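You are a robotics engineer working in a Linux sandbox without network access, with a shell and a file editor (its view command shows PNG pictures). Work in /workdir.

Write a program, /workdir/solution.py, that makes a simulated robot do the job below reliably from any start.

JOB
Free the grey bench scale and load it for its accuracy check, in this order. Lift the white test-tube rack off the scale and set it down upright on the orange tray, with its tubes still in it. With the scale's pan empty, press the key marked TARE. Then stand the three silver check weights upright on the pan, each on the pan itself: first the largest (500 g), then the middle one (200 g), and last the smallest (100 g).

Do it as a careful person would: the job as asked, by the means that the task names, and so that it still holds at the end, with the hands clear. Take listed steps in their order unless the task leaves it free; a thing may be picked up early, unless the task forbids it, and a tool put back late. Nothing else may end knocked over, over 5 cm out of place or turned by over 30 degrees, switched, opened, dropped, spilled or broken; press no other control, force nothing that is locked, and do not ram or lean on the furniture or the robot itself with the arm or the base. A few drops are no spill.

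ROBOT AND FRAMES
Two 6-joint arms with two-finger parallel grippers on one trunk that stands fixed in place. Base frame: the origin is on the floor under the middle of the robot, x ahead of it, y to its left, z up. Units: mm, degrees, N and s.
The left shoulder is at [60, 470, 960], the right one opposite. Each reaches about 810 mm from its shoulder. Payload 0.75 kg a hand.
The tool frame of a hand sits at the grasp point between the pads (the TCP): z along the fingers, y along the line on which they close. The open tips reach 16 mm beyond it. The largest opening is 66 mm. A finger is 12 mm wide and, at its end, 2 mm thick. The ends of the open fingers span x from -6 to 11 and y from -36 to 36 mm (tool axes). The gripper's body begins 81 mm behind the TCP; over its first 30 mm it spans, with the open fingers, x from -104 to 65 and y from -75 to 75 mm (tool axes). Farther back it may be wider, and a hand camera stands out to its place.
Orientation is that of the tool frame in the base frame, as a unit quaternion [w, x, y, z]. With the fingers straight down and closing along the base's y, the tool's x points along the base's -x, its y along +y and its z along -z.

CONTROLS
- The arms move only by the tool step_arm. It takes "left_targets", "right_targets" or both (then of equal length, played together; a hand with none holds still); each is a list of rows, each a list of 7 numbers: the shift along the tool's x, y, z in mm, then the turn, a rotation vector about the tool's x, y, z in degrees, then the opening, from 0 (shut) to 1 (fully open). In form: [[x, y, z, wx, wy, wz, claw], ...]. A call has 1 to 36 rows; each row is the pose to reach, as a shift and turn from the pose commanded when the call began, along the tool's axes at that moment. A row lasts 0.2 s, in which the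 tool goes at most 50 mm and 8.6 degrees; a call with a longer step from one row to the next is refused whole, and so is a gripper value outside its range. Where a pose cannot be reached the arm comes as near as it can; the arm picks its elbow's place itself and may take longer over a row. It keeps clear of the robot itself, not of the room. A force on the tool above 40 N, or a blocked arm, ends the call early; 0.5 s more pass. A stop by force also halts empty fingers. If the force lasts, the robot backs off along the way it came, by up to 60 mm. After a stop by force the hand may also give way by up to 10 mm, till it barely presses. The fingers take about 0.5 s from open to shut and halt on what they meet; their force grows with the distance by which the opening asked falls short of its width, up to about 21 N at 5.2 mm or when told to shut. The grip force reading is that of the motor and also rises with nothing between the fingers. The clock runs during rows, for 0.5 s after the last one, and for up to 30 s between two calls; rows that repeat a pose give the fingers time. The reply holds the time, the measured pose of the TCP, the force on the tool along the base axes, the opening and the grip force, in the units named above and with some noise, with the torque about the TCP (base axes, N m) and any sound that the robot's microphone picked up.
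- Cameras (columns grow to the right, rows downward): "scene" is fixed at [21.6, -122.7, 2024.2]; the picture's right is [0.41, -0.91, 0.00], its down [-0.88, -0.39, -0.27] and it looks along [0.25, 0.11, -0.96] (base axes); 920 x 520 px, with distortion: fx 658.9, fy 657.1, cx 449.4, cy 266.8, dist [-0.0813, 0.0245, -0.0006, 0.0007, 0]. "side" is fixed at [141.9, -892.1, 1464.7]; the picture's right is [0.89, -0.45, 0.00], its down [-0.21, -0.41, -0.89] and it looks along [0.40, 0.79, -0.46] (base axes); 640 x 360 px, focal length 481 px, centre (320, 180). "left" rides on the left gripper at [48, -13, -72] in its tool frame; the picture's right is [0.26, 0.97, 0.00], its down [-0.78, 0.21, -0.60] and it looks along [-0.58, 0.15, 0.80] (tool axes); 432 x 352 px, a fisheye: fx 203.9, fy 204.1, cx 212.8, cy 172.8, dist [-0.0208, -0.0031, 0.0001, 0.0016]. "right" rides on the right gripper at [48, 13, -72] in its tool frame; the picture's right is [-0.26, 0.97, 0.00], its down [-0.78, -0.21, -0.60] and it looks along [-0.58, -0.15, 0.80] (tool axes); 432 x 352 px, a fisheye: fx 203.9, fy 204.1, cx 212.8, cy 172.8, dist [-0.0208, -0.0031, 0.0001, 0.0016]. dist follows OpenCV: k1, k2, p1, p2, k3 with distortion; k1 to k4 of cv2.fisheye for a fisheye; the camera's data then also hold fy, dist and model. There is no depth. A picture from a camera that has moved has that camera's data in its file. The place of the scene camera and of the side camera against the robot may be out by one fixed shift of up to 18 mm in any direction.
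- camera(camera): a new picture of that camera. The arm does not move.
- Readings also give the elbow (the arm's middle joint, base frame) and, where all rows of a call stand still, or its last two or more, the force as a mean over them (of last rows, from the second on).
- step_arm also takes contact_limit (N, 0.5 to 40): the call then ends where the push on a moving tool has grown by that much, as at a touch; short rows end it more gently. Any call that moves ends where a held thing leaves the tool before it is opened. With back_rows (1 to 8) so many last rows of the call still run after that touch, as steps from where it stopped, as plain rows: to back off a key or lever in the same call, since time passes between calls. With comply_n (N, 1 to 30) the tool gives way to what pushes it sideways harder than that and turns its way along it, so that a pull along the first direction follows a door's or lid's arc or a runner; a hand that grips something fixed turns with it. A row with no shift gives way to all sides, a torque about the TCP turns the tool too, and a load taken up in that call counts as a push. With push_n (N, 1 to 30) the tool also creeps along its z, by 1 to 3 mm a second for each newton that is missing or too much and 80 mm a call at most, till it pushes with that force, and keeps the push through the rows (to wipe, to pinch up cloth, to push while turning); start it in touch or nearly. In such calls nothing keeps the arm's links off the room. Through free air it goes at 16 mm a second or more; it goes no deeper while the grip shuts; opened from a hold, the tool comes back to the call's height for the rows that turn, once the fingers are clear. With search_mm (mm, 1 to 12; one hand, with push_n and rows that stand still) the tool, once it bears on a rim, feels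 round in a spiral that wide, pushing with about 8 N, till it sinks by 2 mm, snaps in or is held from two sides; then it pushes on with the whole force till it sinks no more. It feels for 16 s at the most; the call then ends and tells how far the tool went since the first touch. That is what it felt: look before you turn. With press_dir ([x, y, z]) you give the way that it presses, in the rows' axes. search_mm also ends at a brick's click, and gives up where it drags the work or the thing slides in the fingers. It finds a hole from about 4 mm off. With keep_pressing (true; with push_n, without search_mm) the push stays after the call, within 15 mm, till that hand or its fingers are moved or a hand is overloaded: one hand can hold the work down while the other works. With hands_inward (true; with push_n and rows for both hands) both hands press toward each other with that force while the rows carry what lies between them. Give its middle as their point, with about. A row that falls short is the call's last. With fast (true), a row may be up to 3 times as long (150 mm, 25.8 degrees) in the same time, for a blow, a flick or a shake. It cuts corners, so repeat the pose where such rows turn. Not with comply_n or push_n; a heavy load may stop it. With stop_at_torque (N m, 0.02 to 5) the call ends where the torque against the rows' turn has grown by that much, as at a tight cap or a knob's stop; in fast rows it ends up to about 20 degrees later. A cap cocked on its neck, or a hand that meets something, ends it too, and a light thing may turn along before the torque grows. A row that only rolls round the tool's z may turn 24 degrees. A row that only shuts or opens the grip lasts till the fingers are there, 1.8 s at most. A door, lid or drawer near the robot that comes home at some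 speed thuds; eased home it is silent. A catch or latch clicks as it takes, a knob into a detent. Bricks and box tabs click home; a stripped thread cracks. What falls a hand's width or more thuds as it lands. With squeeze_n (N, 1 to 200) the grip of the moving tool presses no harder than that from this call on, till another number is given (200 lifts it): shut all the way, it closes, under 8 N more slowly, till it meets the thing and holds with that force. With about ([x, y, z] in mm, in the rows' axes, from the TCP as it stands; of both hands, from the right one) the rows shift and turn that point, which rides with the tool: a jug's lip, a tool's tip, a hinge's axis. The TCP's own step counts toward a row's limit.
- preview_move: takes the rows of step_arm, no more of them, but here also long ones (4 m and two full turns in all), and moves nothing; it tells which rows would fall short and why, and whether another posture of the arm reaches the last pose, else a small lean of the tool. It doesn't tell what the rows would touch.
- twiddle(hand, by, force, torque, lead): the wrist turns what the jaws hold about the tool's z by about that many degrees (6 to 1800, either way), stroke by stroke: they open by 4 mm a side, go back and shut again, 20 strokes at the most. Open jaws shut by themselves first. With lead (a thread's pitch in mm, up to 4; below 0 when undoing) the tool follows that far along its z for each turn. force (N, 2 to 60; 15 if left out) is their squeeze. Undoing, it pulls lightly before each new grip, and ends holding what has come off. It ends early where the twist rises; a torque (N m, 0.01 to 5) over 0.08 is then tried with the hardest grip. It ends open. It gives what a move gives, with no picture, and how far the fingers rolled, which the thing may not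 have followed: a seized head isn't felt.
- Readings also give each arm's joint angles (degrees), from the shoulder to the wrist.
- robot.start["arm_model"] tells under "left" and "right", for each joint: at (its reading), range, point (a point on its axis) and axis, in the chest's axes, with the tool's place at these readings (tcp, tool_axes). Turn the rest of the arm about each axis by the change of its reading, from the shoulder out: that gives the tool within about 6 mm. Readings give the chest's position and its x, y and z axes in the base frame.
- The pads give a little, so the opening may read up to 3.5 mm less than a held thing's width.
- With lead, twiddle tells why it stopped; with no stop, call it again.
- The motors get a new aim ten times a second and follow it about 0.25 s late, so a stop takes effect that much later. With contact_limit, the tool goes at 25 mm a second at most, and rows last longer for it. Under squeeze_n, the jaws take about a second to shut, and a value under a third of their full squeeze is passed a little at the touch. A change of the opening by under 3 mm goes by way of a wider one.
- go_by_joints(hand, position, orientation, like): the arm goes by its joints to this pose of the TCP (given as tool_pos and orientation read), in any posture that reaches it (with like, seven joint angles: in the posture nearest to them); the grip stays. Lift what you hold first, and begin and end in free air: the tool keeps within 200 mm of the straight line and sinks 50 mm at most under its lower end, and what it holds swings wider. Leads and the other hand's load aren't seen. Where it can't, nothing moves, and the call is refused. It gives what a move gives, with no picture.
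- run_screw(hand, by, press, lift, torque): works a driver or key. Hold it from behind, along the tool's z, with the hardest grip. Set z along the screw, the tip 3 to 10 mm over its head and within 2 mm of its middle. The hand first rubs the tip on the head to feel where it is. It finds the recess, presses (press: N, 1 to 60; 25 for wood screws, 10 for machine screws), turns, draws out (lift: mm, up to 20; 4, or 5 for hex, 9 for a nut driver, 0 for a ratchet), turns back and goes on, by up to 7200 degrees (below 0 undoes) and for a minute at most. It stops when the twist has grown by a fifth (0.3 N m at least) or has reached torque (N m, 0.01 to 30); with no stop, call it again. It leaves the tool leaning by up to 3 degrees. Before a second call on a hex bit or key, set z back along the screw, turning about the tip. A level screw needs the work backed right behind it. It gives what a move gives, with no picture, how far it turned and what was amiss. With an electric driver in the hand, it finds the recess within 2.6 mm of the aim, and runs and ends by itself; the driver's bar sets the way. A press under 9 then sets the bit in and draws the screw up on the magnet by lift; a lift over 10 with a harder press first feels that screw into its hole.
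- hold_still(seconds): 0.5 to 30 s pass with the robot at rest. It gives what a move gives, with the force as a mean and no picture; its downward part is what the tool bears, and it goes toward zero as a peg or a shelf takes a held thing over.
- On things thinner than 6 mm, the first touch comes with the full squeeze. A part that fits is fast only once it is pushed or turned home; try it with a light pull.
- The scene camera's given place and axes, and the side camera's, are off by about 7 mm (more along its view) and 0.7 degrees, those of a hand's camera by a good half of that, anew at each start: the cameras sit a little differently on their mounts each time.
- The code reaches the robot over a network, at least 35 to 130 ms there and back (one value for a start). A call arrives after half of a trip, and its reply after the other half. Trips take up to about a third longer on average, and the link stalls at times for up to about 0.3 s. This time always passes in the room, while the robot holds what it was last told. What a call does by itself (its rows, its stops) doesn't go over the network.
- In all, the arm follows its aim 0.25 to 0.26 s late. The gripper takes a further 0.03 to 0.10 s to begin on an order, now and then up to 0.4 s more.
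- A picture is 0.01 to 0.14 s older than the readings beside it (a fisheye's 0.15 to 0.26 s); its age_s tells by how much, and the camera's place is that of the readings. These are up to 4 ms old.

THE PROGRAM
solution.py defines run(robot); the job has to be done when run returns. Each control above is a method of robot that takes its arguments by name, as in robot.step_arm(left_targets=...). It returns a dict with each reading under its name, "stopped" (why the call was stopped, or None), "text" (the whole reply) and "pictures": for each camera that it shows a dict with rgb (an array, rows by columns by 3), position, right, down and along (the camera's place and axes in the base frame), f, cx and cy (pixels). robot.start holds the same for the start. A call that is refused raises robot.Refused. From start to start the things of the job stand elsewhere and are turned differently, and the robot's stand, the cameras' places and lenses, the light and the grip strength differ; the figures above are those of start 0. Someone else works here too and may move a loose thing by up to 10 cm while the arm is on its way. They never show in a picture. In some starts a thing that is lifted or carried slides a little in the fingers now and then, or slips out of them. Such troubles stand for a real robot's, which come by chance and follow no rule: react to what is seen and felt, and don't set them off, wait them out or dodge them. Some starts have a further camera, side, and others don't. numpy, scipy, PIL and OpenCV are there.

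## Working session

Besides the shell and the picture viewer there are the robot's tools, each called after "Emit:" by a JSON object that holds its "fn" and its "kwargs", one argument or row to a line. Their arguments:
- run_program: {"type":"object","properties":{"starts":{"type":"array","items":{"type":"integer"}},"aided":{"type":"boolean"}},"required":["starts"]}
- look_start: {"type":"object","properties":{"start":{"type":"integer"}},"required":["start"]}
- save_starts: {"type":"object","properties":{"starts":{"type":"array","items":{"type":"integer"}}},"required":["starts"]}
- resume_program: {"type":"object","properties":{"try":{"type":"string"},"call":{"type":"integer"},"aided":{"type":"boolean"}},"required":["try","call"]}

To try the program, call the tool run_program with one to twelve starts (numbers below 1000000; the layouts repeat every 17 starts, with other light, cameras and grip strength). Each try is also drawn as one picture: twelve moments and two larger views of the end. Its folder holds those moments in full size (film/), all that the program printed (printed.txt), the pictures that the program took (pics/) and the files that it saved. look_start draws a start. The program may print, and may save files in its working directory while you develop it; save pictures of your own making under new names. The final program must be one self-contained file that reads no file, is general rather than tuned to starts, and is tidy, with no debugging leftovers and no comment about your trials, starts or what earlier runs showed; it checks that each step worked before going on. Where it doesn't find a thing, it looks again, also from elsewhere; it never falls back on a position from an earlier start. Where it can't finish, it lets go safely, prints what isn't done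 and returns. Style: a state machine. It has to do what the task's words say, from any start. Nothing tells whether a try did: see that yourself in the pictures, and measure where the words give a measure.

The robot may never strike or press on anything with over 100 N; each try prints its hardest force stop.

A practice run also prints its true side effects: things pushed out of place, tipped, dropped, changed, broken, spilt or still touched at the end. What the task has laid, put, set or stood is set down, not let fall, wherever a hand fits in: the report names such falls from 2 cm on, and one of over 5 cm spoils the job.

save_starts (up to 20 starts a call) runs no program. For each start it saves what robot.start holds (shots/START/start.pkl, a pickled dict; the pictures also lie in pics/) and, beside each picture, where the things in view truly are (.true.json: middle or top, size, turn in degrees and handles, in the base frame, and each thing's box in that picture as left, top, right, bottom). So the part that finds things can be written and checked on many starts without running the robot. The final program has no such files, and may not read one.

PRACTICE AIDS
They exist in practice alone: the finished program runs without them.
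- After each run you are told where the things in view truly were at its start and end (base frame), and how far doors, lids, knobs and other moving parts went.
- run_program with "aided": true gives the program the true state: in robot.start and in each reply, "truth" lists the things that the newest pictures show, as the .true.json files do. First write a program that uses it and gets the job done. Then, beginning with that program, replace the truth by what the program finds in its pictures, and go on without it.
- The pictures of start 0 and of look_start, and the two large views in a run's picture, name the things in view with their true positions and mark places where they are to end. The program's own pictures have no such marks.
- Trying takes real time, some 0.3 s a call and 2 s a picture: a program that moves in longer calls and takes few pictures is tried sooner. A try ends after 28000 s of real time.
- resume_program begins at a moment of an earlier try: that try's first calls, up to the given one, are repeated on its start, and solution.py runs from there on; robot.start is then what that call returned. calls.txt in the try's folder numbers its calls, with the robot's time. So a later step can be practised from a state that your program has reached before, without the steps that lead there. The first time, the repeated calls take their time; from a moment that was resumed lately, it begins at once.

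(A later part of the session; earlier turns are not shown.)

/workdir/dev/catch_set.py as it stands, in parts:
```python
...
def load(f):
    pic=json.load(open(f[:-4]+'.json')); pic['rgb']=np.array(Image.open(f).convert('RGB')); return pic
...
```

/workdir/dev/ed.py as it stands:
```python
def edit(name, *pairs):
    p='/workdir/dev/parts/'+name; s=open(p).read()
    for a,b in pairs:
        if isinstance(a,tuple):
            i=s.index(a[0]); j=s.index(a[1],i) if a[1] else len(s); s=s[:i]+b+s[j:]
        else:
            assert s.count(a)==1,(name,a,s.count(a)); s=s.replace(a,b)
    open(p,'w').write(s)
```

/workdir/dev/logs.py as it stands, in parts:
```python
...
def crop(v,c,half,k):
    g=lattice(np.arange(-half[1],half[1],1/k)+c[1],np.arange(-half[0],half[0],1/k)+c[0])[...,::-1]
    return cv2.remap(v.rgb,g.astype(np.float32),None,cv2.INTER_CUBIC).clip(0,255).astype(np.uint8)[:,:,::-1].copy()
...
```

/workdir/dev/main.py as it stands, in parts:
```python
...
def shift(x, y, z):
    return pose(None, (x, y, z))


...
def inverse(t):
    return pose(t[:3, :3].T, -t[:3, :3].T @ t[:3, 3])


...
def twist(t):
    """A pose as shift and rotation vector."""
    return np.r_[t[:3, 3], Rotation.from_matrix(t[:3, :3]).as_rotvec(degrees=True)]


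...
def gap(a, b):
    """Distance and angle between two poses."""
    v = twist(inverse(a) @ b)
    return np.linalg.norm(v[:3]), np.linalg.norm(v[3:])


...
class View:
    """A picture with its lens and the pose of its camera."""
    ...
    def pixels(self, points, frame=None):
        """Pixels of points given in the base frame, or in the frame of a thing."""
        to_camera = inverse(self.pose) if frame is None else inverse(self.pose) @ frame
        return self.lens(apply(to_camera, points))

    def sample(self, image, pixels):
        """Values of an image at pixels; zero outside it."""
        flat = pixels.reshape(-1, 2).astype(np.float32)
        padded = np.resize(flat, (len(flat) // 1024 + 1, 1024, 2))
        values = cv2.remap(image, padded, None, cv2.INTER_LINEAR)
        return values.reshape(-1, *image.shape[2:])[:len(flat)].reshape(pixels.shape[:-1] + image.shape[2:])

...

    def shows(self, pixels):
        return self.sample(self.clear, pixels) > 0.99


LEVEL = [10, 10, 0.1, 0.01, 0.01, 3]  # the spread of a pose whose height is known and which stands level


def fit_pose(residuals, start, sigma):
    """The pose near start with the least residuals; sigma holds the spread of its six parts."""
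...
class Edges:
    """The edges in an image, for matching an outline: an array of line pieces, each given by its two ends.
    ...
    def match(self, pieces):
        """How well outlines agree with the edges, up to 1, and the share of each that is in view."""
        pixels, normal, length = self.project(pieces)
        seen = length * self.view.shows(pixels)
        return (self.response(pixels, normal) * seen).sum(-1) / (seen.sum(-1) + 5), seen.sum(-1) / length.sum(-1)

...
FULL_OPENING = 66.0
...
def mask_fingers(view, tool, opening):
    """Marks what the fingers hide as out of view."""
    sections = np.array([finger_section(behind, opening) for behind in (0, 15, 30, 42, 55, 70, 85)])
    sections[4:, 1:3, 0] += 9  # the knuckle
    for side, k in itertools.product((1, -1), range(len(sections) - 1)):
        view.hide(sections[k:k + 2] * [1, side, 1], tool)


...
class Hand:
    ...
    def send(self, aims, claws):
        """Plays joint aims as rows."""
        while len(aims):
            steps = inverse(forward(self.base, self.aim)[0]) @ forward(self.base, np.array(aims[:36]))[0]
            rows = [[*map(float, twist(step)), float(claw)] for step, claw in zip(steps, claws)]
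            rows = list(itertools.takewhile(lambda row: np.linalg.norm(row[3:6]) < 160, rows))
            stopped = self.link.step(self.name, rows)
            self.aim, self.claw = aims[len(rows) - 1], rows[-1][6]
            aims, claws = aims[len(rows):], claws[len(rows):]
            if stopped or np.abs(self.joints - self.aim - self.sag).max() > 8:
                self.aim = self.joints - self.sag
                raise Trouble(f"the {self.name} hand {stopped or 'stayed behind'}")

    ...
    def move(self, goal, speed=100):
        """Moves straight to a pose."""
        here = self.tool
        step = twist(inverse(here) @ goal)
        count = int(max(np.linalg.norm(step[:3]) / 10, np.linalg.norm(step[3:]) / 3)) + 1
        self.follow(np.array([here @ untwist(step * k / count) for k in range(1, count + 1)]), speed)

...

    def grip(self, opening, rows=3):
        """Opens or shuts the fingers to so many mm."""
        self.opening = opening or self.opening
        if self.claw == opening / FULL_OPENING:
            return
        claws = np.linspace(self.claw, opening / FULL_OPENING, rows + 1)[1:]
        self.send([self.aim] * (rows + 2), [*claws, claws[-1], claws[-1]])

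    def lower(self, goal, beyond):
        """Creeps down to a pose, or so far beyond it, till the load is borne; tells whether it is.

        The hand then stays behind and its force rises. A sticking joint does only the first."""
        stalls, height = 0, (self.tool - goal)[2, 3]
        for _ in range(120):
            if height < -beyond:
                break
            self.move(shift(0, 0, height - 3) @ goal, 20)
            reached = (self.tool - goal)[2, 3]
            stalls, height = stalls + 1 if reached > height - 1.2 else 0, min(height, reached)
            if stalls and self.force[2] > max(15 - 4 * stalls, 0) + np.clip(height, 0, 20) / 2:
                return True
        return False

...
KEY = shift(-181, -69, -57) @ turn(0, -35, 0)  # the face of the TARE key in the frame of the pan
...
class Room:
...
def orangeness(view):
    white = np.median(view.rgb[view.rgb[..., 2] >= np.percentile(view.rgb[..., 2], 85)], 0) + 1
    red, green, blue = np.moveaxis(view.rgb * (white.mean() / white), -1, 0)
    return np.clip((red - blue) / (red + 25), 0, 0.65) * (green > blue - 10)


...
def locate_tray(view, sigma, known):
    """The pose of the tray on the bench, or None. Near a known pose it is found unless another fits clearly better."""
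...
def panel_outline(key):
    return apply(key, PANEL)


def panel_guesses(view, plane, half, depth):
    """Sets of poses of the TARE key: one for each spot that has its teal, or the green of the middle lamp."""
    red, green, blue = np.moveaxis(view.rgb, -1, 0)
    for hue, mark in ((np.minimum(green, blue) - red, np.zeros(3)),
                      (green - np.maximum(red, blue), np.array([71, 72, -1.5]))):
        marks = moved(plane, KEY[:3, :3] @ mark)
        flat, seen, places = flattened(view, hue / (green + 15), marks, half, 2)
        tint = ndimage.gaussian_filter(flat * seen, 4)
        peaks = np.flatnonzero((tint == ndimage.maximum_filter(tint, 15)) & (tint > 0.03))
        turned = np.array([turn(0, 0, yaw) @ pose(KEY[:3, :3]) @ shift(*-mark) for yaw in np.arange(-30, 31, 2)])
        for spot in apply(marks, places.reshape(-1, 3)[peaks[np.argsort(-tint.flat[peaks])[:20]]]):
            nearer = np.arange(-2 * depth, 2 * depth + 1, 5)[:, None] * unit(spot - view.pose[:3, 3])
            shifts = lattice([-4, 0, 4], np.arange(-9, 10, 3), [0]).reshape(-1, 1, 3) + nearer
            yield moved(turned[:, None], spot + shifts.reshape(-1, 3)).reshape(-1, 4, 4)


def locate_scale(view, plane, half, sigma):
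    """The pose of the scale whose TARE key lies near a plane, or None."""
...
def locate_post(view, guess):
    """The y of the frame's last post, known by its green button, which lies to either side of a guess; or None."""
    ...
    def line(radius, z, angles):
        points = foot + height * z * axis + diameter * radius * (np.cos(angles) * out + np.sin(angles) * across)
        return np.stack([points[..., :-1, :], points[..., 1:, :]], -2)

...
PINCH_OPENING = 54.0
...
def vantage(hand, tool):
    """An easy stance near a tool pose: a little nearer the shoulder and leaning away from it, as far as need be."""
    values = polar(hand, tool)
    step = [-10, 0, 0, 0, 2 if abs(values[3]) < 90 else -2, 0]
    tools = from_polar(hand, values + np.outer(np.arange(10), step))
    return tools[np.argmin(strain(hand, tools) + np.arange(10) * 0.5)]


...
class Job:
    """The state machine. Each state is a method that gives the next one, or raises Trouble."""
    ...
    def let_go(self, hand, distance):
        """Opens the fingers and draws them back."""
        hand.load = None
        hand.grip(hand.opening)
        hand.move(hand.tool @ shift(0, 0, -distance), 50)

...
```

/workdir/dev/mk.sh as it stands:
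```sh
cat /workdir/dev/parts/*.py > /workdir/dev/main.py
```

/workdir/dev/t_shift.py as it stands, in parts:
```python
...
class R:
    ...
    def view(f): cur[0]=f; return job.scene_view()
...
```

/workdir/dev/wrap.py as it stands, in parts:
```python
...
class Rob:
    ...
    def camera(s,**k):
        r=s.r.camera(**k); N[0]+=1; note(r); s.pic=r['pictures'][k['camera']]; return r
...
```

```bash
cd /workdir/dev; python - <<'EOF'
from ed import edit
edit('e_hand.py',
("""            self.aim, self.claw = aims[len(rows) - 1], rows[-1][6]
""","""            self.aim = aims[len(rows) - 1]
"""),
(("    def grip(self, opening, rows=3):","    def lower(self"),
'''    def grip(self, opening, rows=3):
        """Opens or shuts the fingers to so many mm. An opening that ends early is ordered anew."""
        self.opening = opening or self.opening
        before, claw = self.claw, opening / FULL_OPENING
        if claw == before:
            return
        self.claw = min(before, claw)  # till the order has gone through
        try:
            self.send([self.aim] * (rows + 2), [*np.linspace(before, claw, rows + 1)[1:], claw, claw])
        except Trouble:
            if claw < before:
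                raise
            self.send([self.aim] * 3, [claw] * 3)
        self.claw = claw

'''))
edit('a_base.py',
("""    def shows(self, pixels):
        return self.sample(self.clear, pixels) > 0.99
""",'''    def shows(self, pixels):
        return self.sample(self.clear, pixels) > 0.99

    def colours(self):
        """Red, green and blue, less the cast that the brightest parts have."""
        white = np.median(self.rgb[self.rgb[..., 2] >= np.percentile(self.rgb[..., 2], 85)], 0) + 1
        return np.moveaxis(self.rgb * (white.mean() / white), -1, 0)
'''))
edit('o_find.py',
("""    white = np.median(view.rgb[view.rgb[..., 2] >= np.percentile(view.rgb[..., 2], 85)], 0) + 1
    red, green, blue = np.moveaxis(view.rgb * (white.mean() / white), -1, 0)
""","""    red, green, blue = view.colours()
"""),
("""    red, green, blue = np.moveaxis(view.rgb, -1, 0)
    for hue, mark in""","""    red, green, blue = view.colours()
    for hue, mark in"""),
("(tint > 0.03))","(tint > 0.02))"),
("""    red, green, blue = np.moveaxis(view.rgb, -1, 0)
    greenness""","""    red, green, blue = view.colours()
    greenness"""))
EOF
sh mk.sh; diff main_044.py main.py | head -80
cat > t_cast.py <<'EOF'
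import sys,glob,json,time
sys.path.insert(0,'/workdir/dev')
import main as new, main_044 as old
import numpy as np
from PIL import Image
from multiprocessing import Pool
def pic(f,gain=(1,1,1)):
    p=json.load(open(f[:-4]+'.json')); p['rgb']=(np.array(Image.open(f).convert('RGB'))*gain).clip(0,255).astype(np.uint8); return p
def one(d):
    f=sorted(glob.glob(d+'/pics/*_scene.png'))[1]; out=[]
    for m in (old,new):
        v=m.View(pic(f),zoom=2); tray=m.locate_tray(v,[20,20,20,.01,.01,5],None)
        if tray is None: return d,'no tray',None
        v.pose=m.shift(0,0,m.TRAY_RIM-tray[2,3])@v.pose
        out.append(m.locate_scale(v,m.shift(450,0,m.PAN_TOP+m.KEY[2,3]),m.WHOLE_BENCH,m.LEVEL))
    a,b=out
    return d,(a is not None,b is not None),None if a is None or b is None else round(new.gap(a,b)[0],1)
if __name__=='__main__':
    ds={}
    for d in sorted(glob.glob('/workdir/runs/*_start*')):
        if len(glob.glob(d+'/pics/*_scene.png'))>3 and glob.glob(d+'/pics/00[3-9]_scene.png'): ds[d.split('start')[-1]]=d
    ds=list(ds.values())[-90:]; print(len(ds))
    with Pool(2) as p: res=p.map(one,ds,1)
    for r in res:
        if r[1]!=(True,True) or r[2]>1.5: print(r)
EOF
time OMP_NUM_THREADS=1 timeout 560 python t_cast.py
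```

```text
153a154,158
>     def colours(self):
>         """Red, green and blue, less the cast that the brightest parts have."""
>         white = np.median(self.rgb[self.rgb[..., 2] >= np.percentile(self.rgb[..., 2], 85)], 0) + 1
>         return np.moveaxis(self.rgb * (white.mean() / white), -1, 0)
> 
642c647
<             self.aim, self.claw = aims[len(rows) - 1], rows[-1][6]
---
>             self.aim = aims[len(rows) - 1]
692c697
<         """Opens or shuts the fingers to so many mm."""
---
>         """Opens or shuts the fingers to so many mm. An opening that ends early is ordered anew."""
694c699,700
<         if self.claw == opening / FULL_OPENING:
---
>         before, claw = self.claw, opening / FULL_OPENING
>         if claw == before:
696,697c702,709
<         claws = np.linspace(self.claw, opening / FULL_OPENING, rows + 1)[1:]
<         self.send([self.aim] * (rows + 2), [*claws, claws[-1], claws[-1]])
---
>         self.claw = min(before, claw)  # till the order has gone through
>         try:
>             self.send([self.aim] * (rows + 2), [*np.linspace(before, claw, rows + 1)[1:], claw, claw])
>         except Trouble:
>             if claw < before:
>                 raise
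>             self.send([self.aim] * 3, [claw] * 3)
>         self.claw = claw
1039,1040c1051
<     white = np.median(view.rgb[view.rgb[..., 2] >= np.percentile(view.rgb[..., 2], 85)], 0) + 1
<     red, green, blue = np.moveaxis(view.rgb * (white.mean() / white), -1, 0)
---
>     red, green, blue = view.colours()
1092c1103
<     red, green, blue = np.moveaxis(view.rgb, -1, 0)
---
>     red, green, blue = view.colours()
1098c1109
<         peaks = np.flatnonzero((tint == ndimage.maximum_filter(tint, 15)) & (tint > 0.03))
---
>         peaks = np.flatnonzero((tint == ndimage.maximum_filter(tint, 15)) & (tint > 0.02))
1129c1140
<     red, green, blue = np.moveaxis(view.rgb, -1, 0)
---
>     red, green, blue = view.colours()
90
('/workdir/runs/028_start111', (True, True), np.float64(1.9))
('/workdir/runs/028_start118', (True, True), np.float64(1.7))
('/workdir/runs/030_start124', (True, True), np.float64(1.7))
('/workdir/runs/030_start128', (True, True), np.float64(4.8))
('/workdir/runs/033_start136', (True, True), np.float64(1.7))
('/workdir/runs/033_start138', (True, True), np.float64(2.7))
('/workdir/runs/034_start2031', (True, True), np.float64(1.7))
('/workdir/runs/035_start2038', (True, True), np.float64(1.7))
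('/workdir/runs/044_start2050', (True, True), np.float64(3.5))
('/workdir/runs/044_start2057', (False, True), None)
('/workdir/runs/044_start2058', (True, True), np.float64(1.7))
real	2m56.508s
user	5m32.393s
sys	0m11.793s
```

```bash
cd /workdir/dev; cat > t_cast2.py <<'EOF'
import sys,glob,pickle
sys.path.insert(0,'/workdir/dev')
import main as new, main_044 as old
import numpy as np
from multiprocessing import Pool
def one(f):
    out=[]
    for e in pickle.load(open(f,'rb')):
        if e['hand'] is None or e['room'].get('pan') is None: continue
        room=e['room']; res=[]
        if e['tag']=='find_post':
            for m in (old,new):
                v=m.View(e['pic'],e['pose']); m.mask_fingers(v,e['tool'],e['width'])
                res.append(m.locate_post(v,np.array([room['front']+m.BENCH_DEPTH-34,room['pan'][1,3]-200,m.BENCH+290])))
            out.append(('post',f.split('/')[-2],e['n'],res))
        elif e['tag']=='press_tare' or e['tag']=='take_rack' and e['width']>60 and np.linalg.norm((e['pose']-room['pan']@new.KEY)[:3,3])<290:
            for m in (old,new):
                v=m.View(e['pic'],e['pose']); m.mask_fingers(v,e['tool'],e['width'])
                res.append(m.locate_scale(v,room['pan']@m.KEY,(100,100),[10,10,10,4,4,4]))
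            a,b=res
            out.append(('scale',f.split('/')[-2],e['n'],(a is not None,b is not None),None if a is None or b is None else np.round(new.gap(a@new.KEY,b@new.KEY),1)))
    return out
if __name__=='__main__':
    fs=sorted(glob.glob('/workdir/runs/*/log.pkl'))[-75:]
    with Pool(2) as p: res=sum(p.map(one,fs,1),[])
    sc=[r for r in res if r[0]=='scale']; print(len(sc),'scale views')
    for r in sc:
        if r[3]!=(True,True) or r[4][0]>2.5 or r[4][1]>1.5: print(r)
    for r in res:
        if r[0]=='post': print(r)
EOF
time OMP_NUM_THREADS=1 timeout 560 python t_cast2.py
```

```text
146 scale views
('scale', '022_start53', 11, (True, True), array([10.7,  1.5]))
('scale', '030_start122', 10, (False, False), None)
('scale', '030_start126', 10, (True, True), array([16.9,  2. ]))
('scale', '030_start128', 11, (False, False), None)
('post', '029_start120', 178, [np.float64(-313.47458454769514), np.float64(-313.45957164598275)])
('post', '033_start134', 262, [np.float64(-132.44811116899774), np.float64(-132.03855165634545)])
('post', '033_start137', 196, [np.float64(-304.3980963796684), np.float64(-304.3299145614866)])
('post', '033_start138', 213, [np.float64(-520.7887871757563), np.float64(-520.7963705933498)])
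real	3m36.618s
user	6m28.178s
sys	0m34.125s
```

```bash
cd /workdir/dev; cat > t_cast3.py <<'EOF'
import sys,pickle
sys.path.insert(0,'/workdir/dev')
import main as new, main_044 as old
import numpy as np
from PIL import Image, ImageDraw
s=Image.new('RGB',(1296,1056))
for k,(run,n) in enumerate((('022_start53',11),('030_start126',10),('030_start122',10),('030_start128',11))):
    e=[e for e in pickle.load(open(f'/workdir/runs/{run}/log.pkl','rb')) if e['n']==n][0]; room=e['room']
    im=Image.fromarray(e['pic']['rgb']).resize((648,528),Image.LANCZOS); d=ImageDraw.Draw(im)
    for m,c in ((old,(255,0,0)),(new,(0,255,0))):
        v=m.View(e['pic'],e['pose']); m.mask_fingers(v,e['tool'],e['width'])
        r=m.locate_scale(v,room['pan']@m.KEY,(100,100),[10,10,10,4,4,4])
        if r is not None:
            print(run,c,np.round(m.twist(m.inverse(room['pan']@m.KEY)@r@m.KEY),1),m.Edges(v,np.sqrt(v.grey),.1).match(m.panel_outline(r@m.KEY)))
            for a,b in v.pixels(m.panel_outline(r@m.KEY))*1.5: d.line([*a,*b],fill=c)
    s.paste(im,(k%2*648,k//2*528))
s.save('/workdir/dev/a.png')
EOF
python t_cast3.py
```

```text
022_start53 (255, 0, 0) [21.4 -6.9 -1.1 -3.9 -5.6  3. ] (np.float64(0.36376163699723235), np.float64(0.840946376846118))
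022_start53 (0, 255, 0) [ 21.8 -17.4   0.8  -4.5  -4.2   2.9] (np.float64(0.5321219705996136), np.float64(0.7433585365357128))
030_start126 (255, 0, 0) [ 0.2 14.9  7.2 -5.1 -0.3 -1.7] (np.float64(0.3727895736883049), np.float64(0.7617374891690839))
030_start126 (0, 255, 0) [-0.4 -1.9  6.  -4.1  1.5 -1.9] (np.float64(0.505473449170463), np.float64(0.775477991420202))
```

View /workdir/dev/a.png

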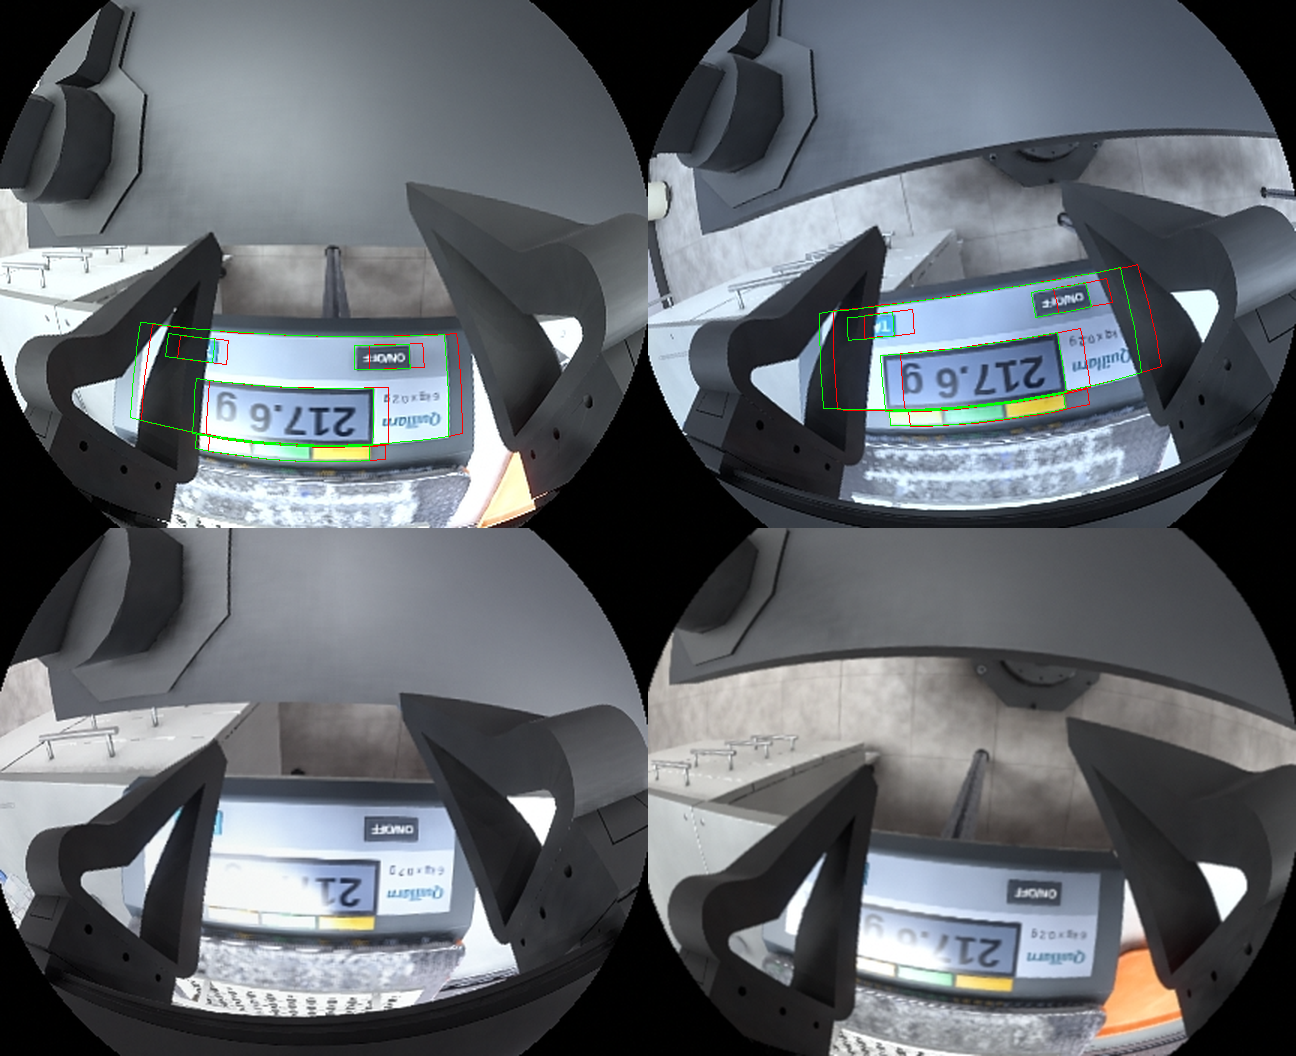

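```bash
cd /workdir; for s in 2049 2054 2055; do ls runs/044_start$s/pics | grep png | tail -24 | sed 's/.png//' | tr '\n' ' '; echo; done
```

```text
126_scene 128_right 146_scene 147_scene 151_right 157_right 196_scene 197_scene 200_right 203_right 239_scene 240_scene 244_right 247_right 253_scene 254_scene 258_left 260_left 294_scene 295_scene 299_right 302_right 338_scene 339_scene 
117_left 119_left 124_left 136_left 139_scene 140_scene 142_right 162_scene 163_scene 166_right 171_scene 172_scene 175_right 183_right 223_scene 224_scene 227_right 233_right 270_scene 271_scene 274_left 279_left 311_scene 312_scene 
093_left 114_scene 115_scene 119_right 123_right 126_right 161_scene 162_scene 167_left 171_left 208_scene 209_scene 213_right 221_right 256_scene 257_scene 260_left 263_left 268_scene 269_scene 272_left 277_left 311_scene 312_scene 
```

```bash
cd /workdir; python - <<'EOF'
from PIL import Image, ImageDraw
import numpy as np
from scipy import ndimage
s=Image.new('RGB',(1200,600))
for k,(run,a,b) in enumerate((('2049','240','254'),('2054','163','172'),('2055','257','269'),('2058','259','272'))):
    A,B=(Image.open(f'runs/044_start{run}/pics/{n}_scene.png').convert('RGB') for n in (a,b))
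    d=ndimage.gaussian_filter(np.abs(ndimage.gaussian_filter(np.array(A,float).mean(2)-np.array(B,float).mean(2),1)),4)
    y,x=np.unravel_index(d.argmax(),d.shape); print(run,x,y,d.max().round(1))
    for j,(im,n) in enumerate(((A,a),(B,b))):
        t=im.crop((x-110,y-110,x+110,y+110)).resize((300,300),Image.LANCZOS); ImageDraw.Draw(t).text((3,3),run+' '+n,fill=(255,0,255)); s.paste(t,(k*300,j*300))
s.save('dev/a.png')
EOF
```

```text
2049 453 348 81.5
2054 386 114 112.7
2055 363 175 59.1
2058 333 135 33.2
```

View /workdir/dev/a.png

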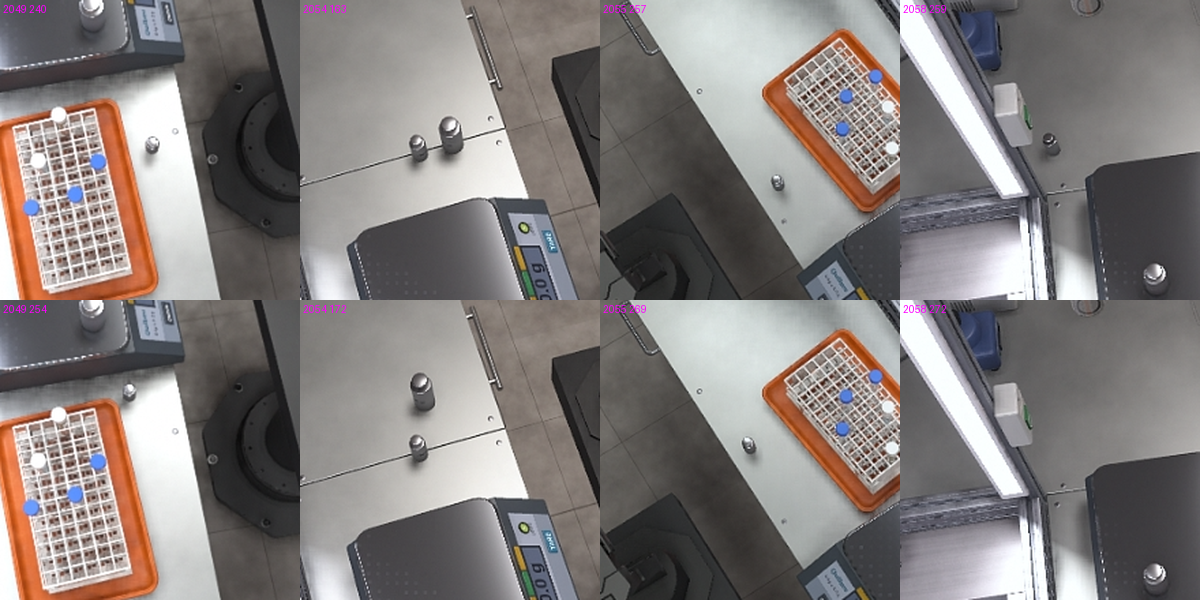

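Emit:
{"fn": "save_starts", "kwargs": {
  "starts": [2058]
}}

```text
shots/2058: start.pkl, pics/000_scene.true.json, pics/000_right.true.json, pics/000_left.true.json, pics/000_side.true.json
```

```bash
cd /workdir; cat > solution.py <<'EOF'
import sys,pickle; sys.path.insert(0,'/workdir/dev')
from main import *
class Old:
    start=pickle.load(open('/workdir/shots/2058/start.pkl','rb'))
def run(robot):
    job=Job(Old); job.link.robot=robot; job.link.readings=robot.start
    h=job.hands[0]; h.aim=h.joints-h.sag; h.claw=0; h.opening=PINCH_OPENING
    job.let_go(h,38); print(h.width,h.force,h.claw)
    h.move(vantage(h, shift(0, 0, 50) @ h.tool)); print(h.width,h.force); robot.camera(camera="scene")
EOF
```

```text
(no output)
```

Emit:
{"fn": "resume_program", "kwargs": {
  "try": "044_start2058",
  "call": 94
}}

```text
start 2058: the program ran to its end; ended at 187 s after 5 calls; force stops 0; side effects: none; picture: runs/049_start2058/film.png
truly, at the start (base frame, mm): test-tube rack middle [460.0, -165.0, 997.0], turned 180.0 degrees; orange tray middle [458.0, 274.0, 859.0], turned -172.0 degrees; tare key middle [250.0, -234.0, 902.0], slid to -0.0 (shut 0.0, open 2.0); large check weight middle [361.0, -480.0, 884.0], turned 101.0 degrees; scale pan top [430.0, -165.0, 961.0], turned -90.0 degrees; middle check weight middle [622.0, -425.0, 875.0], turned 16.0 degrees; small check weight middle [316.0, 68.0, 870.0], turned 95.0 degrees; tube cap middle [408.0, -195.0, 1079.0], turned -133.0 degrees; tube cap middle [450.0, -274.0, 1079.0], turned -135.0 degrees; empty tube middle [408.0, -195.0, 1024.0], turned -133.0 degrees; waste tube middle [450.0, -274.0, 1024.0], turned -135.0 degrees; tube cap middle [450.0, -155.0, 1079.0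], turned 152.0 degrees; tube cap middle [491.0, -215.0, 1079.0], turned 134.0 degrees; empty tube middle [450.0, -155.0, 1024.0], turned 152.0 degrees; balance tube middle [491.0, -215.0, 1024.0], turned 134.0 degrees; tube cap middle [512.0, -155.0, 1079.0], turned 130.0 degrees
truly, at the end (base frame, mm): test-tube rack middle [439.0, 280.0, 889.0], turned -172.0 degrees; orange tray middle [458.0, 274.0, 859.0], turned -172.0 degrees; tare key middle [250.0, -234.0, 902.0], slid to -0.0 (shut 0.0, open 2.0); large check weight middle [361.0, -480.0, 884.0], turned 101.0 degrees; scale pan top [430.0, -165.0, 961.0], turned -90.0 degrees; middle check weight middle [622.0, -425.0, 875.0], turned 16.0 degrees; small check weight middle [316.0, 68.0, 870.0], turned 95.0 degrees; tube cap middle [428.0, 288.0, 971.0], turned 154.0 degrees; tube cap middle [491.0, 300.0, 971.0], turned 131.0 degrees; empty tube middle [428.0, 288.0, 916.0], turned 154.0 degrees; tube cap middle [391.0, 246.0, 971.0], turned -116.0 degrees; empty tube middle [490.0, 297.0, 916.0], turned 131.0 degrees; tube cap middle [476.0, 235.0, 971.0], turned 140.0 degrees; empty tube middle [391.0, 244.0, 916.0], turned -116.0 degrees; balance tube middle [476.0, 235.0, 916.0], turned 140.0 degrees; tube cap middle [443.0, 170.0, 971.0], turned -127.0 degrees
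truly, parts that move: tare key slides from 0 (shut) to 2 (open) mm: -0 at the start, -0 to -0 on the way, -0 at the end
54.3 [  3.7   1.1 -10.7] 0.8181818181818182
54.3 [ -0.5   0.1 -10.4]
```

```bash
cd /workdir; cp dev/main.py solution.py; cp dev/main.py dev/main_049.py; awk 'length>120' solution.py; python -c "import solution; print('ok')"
```

```text
ok
```

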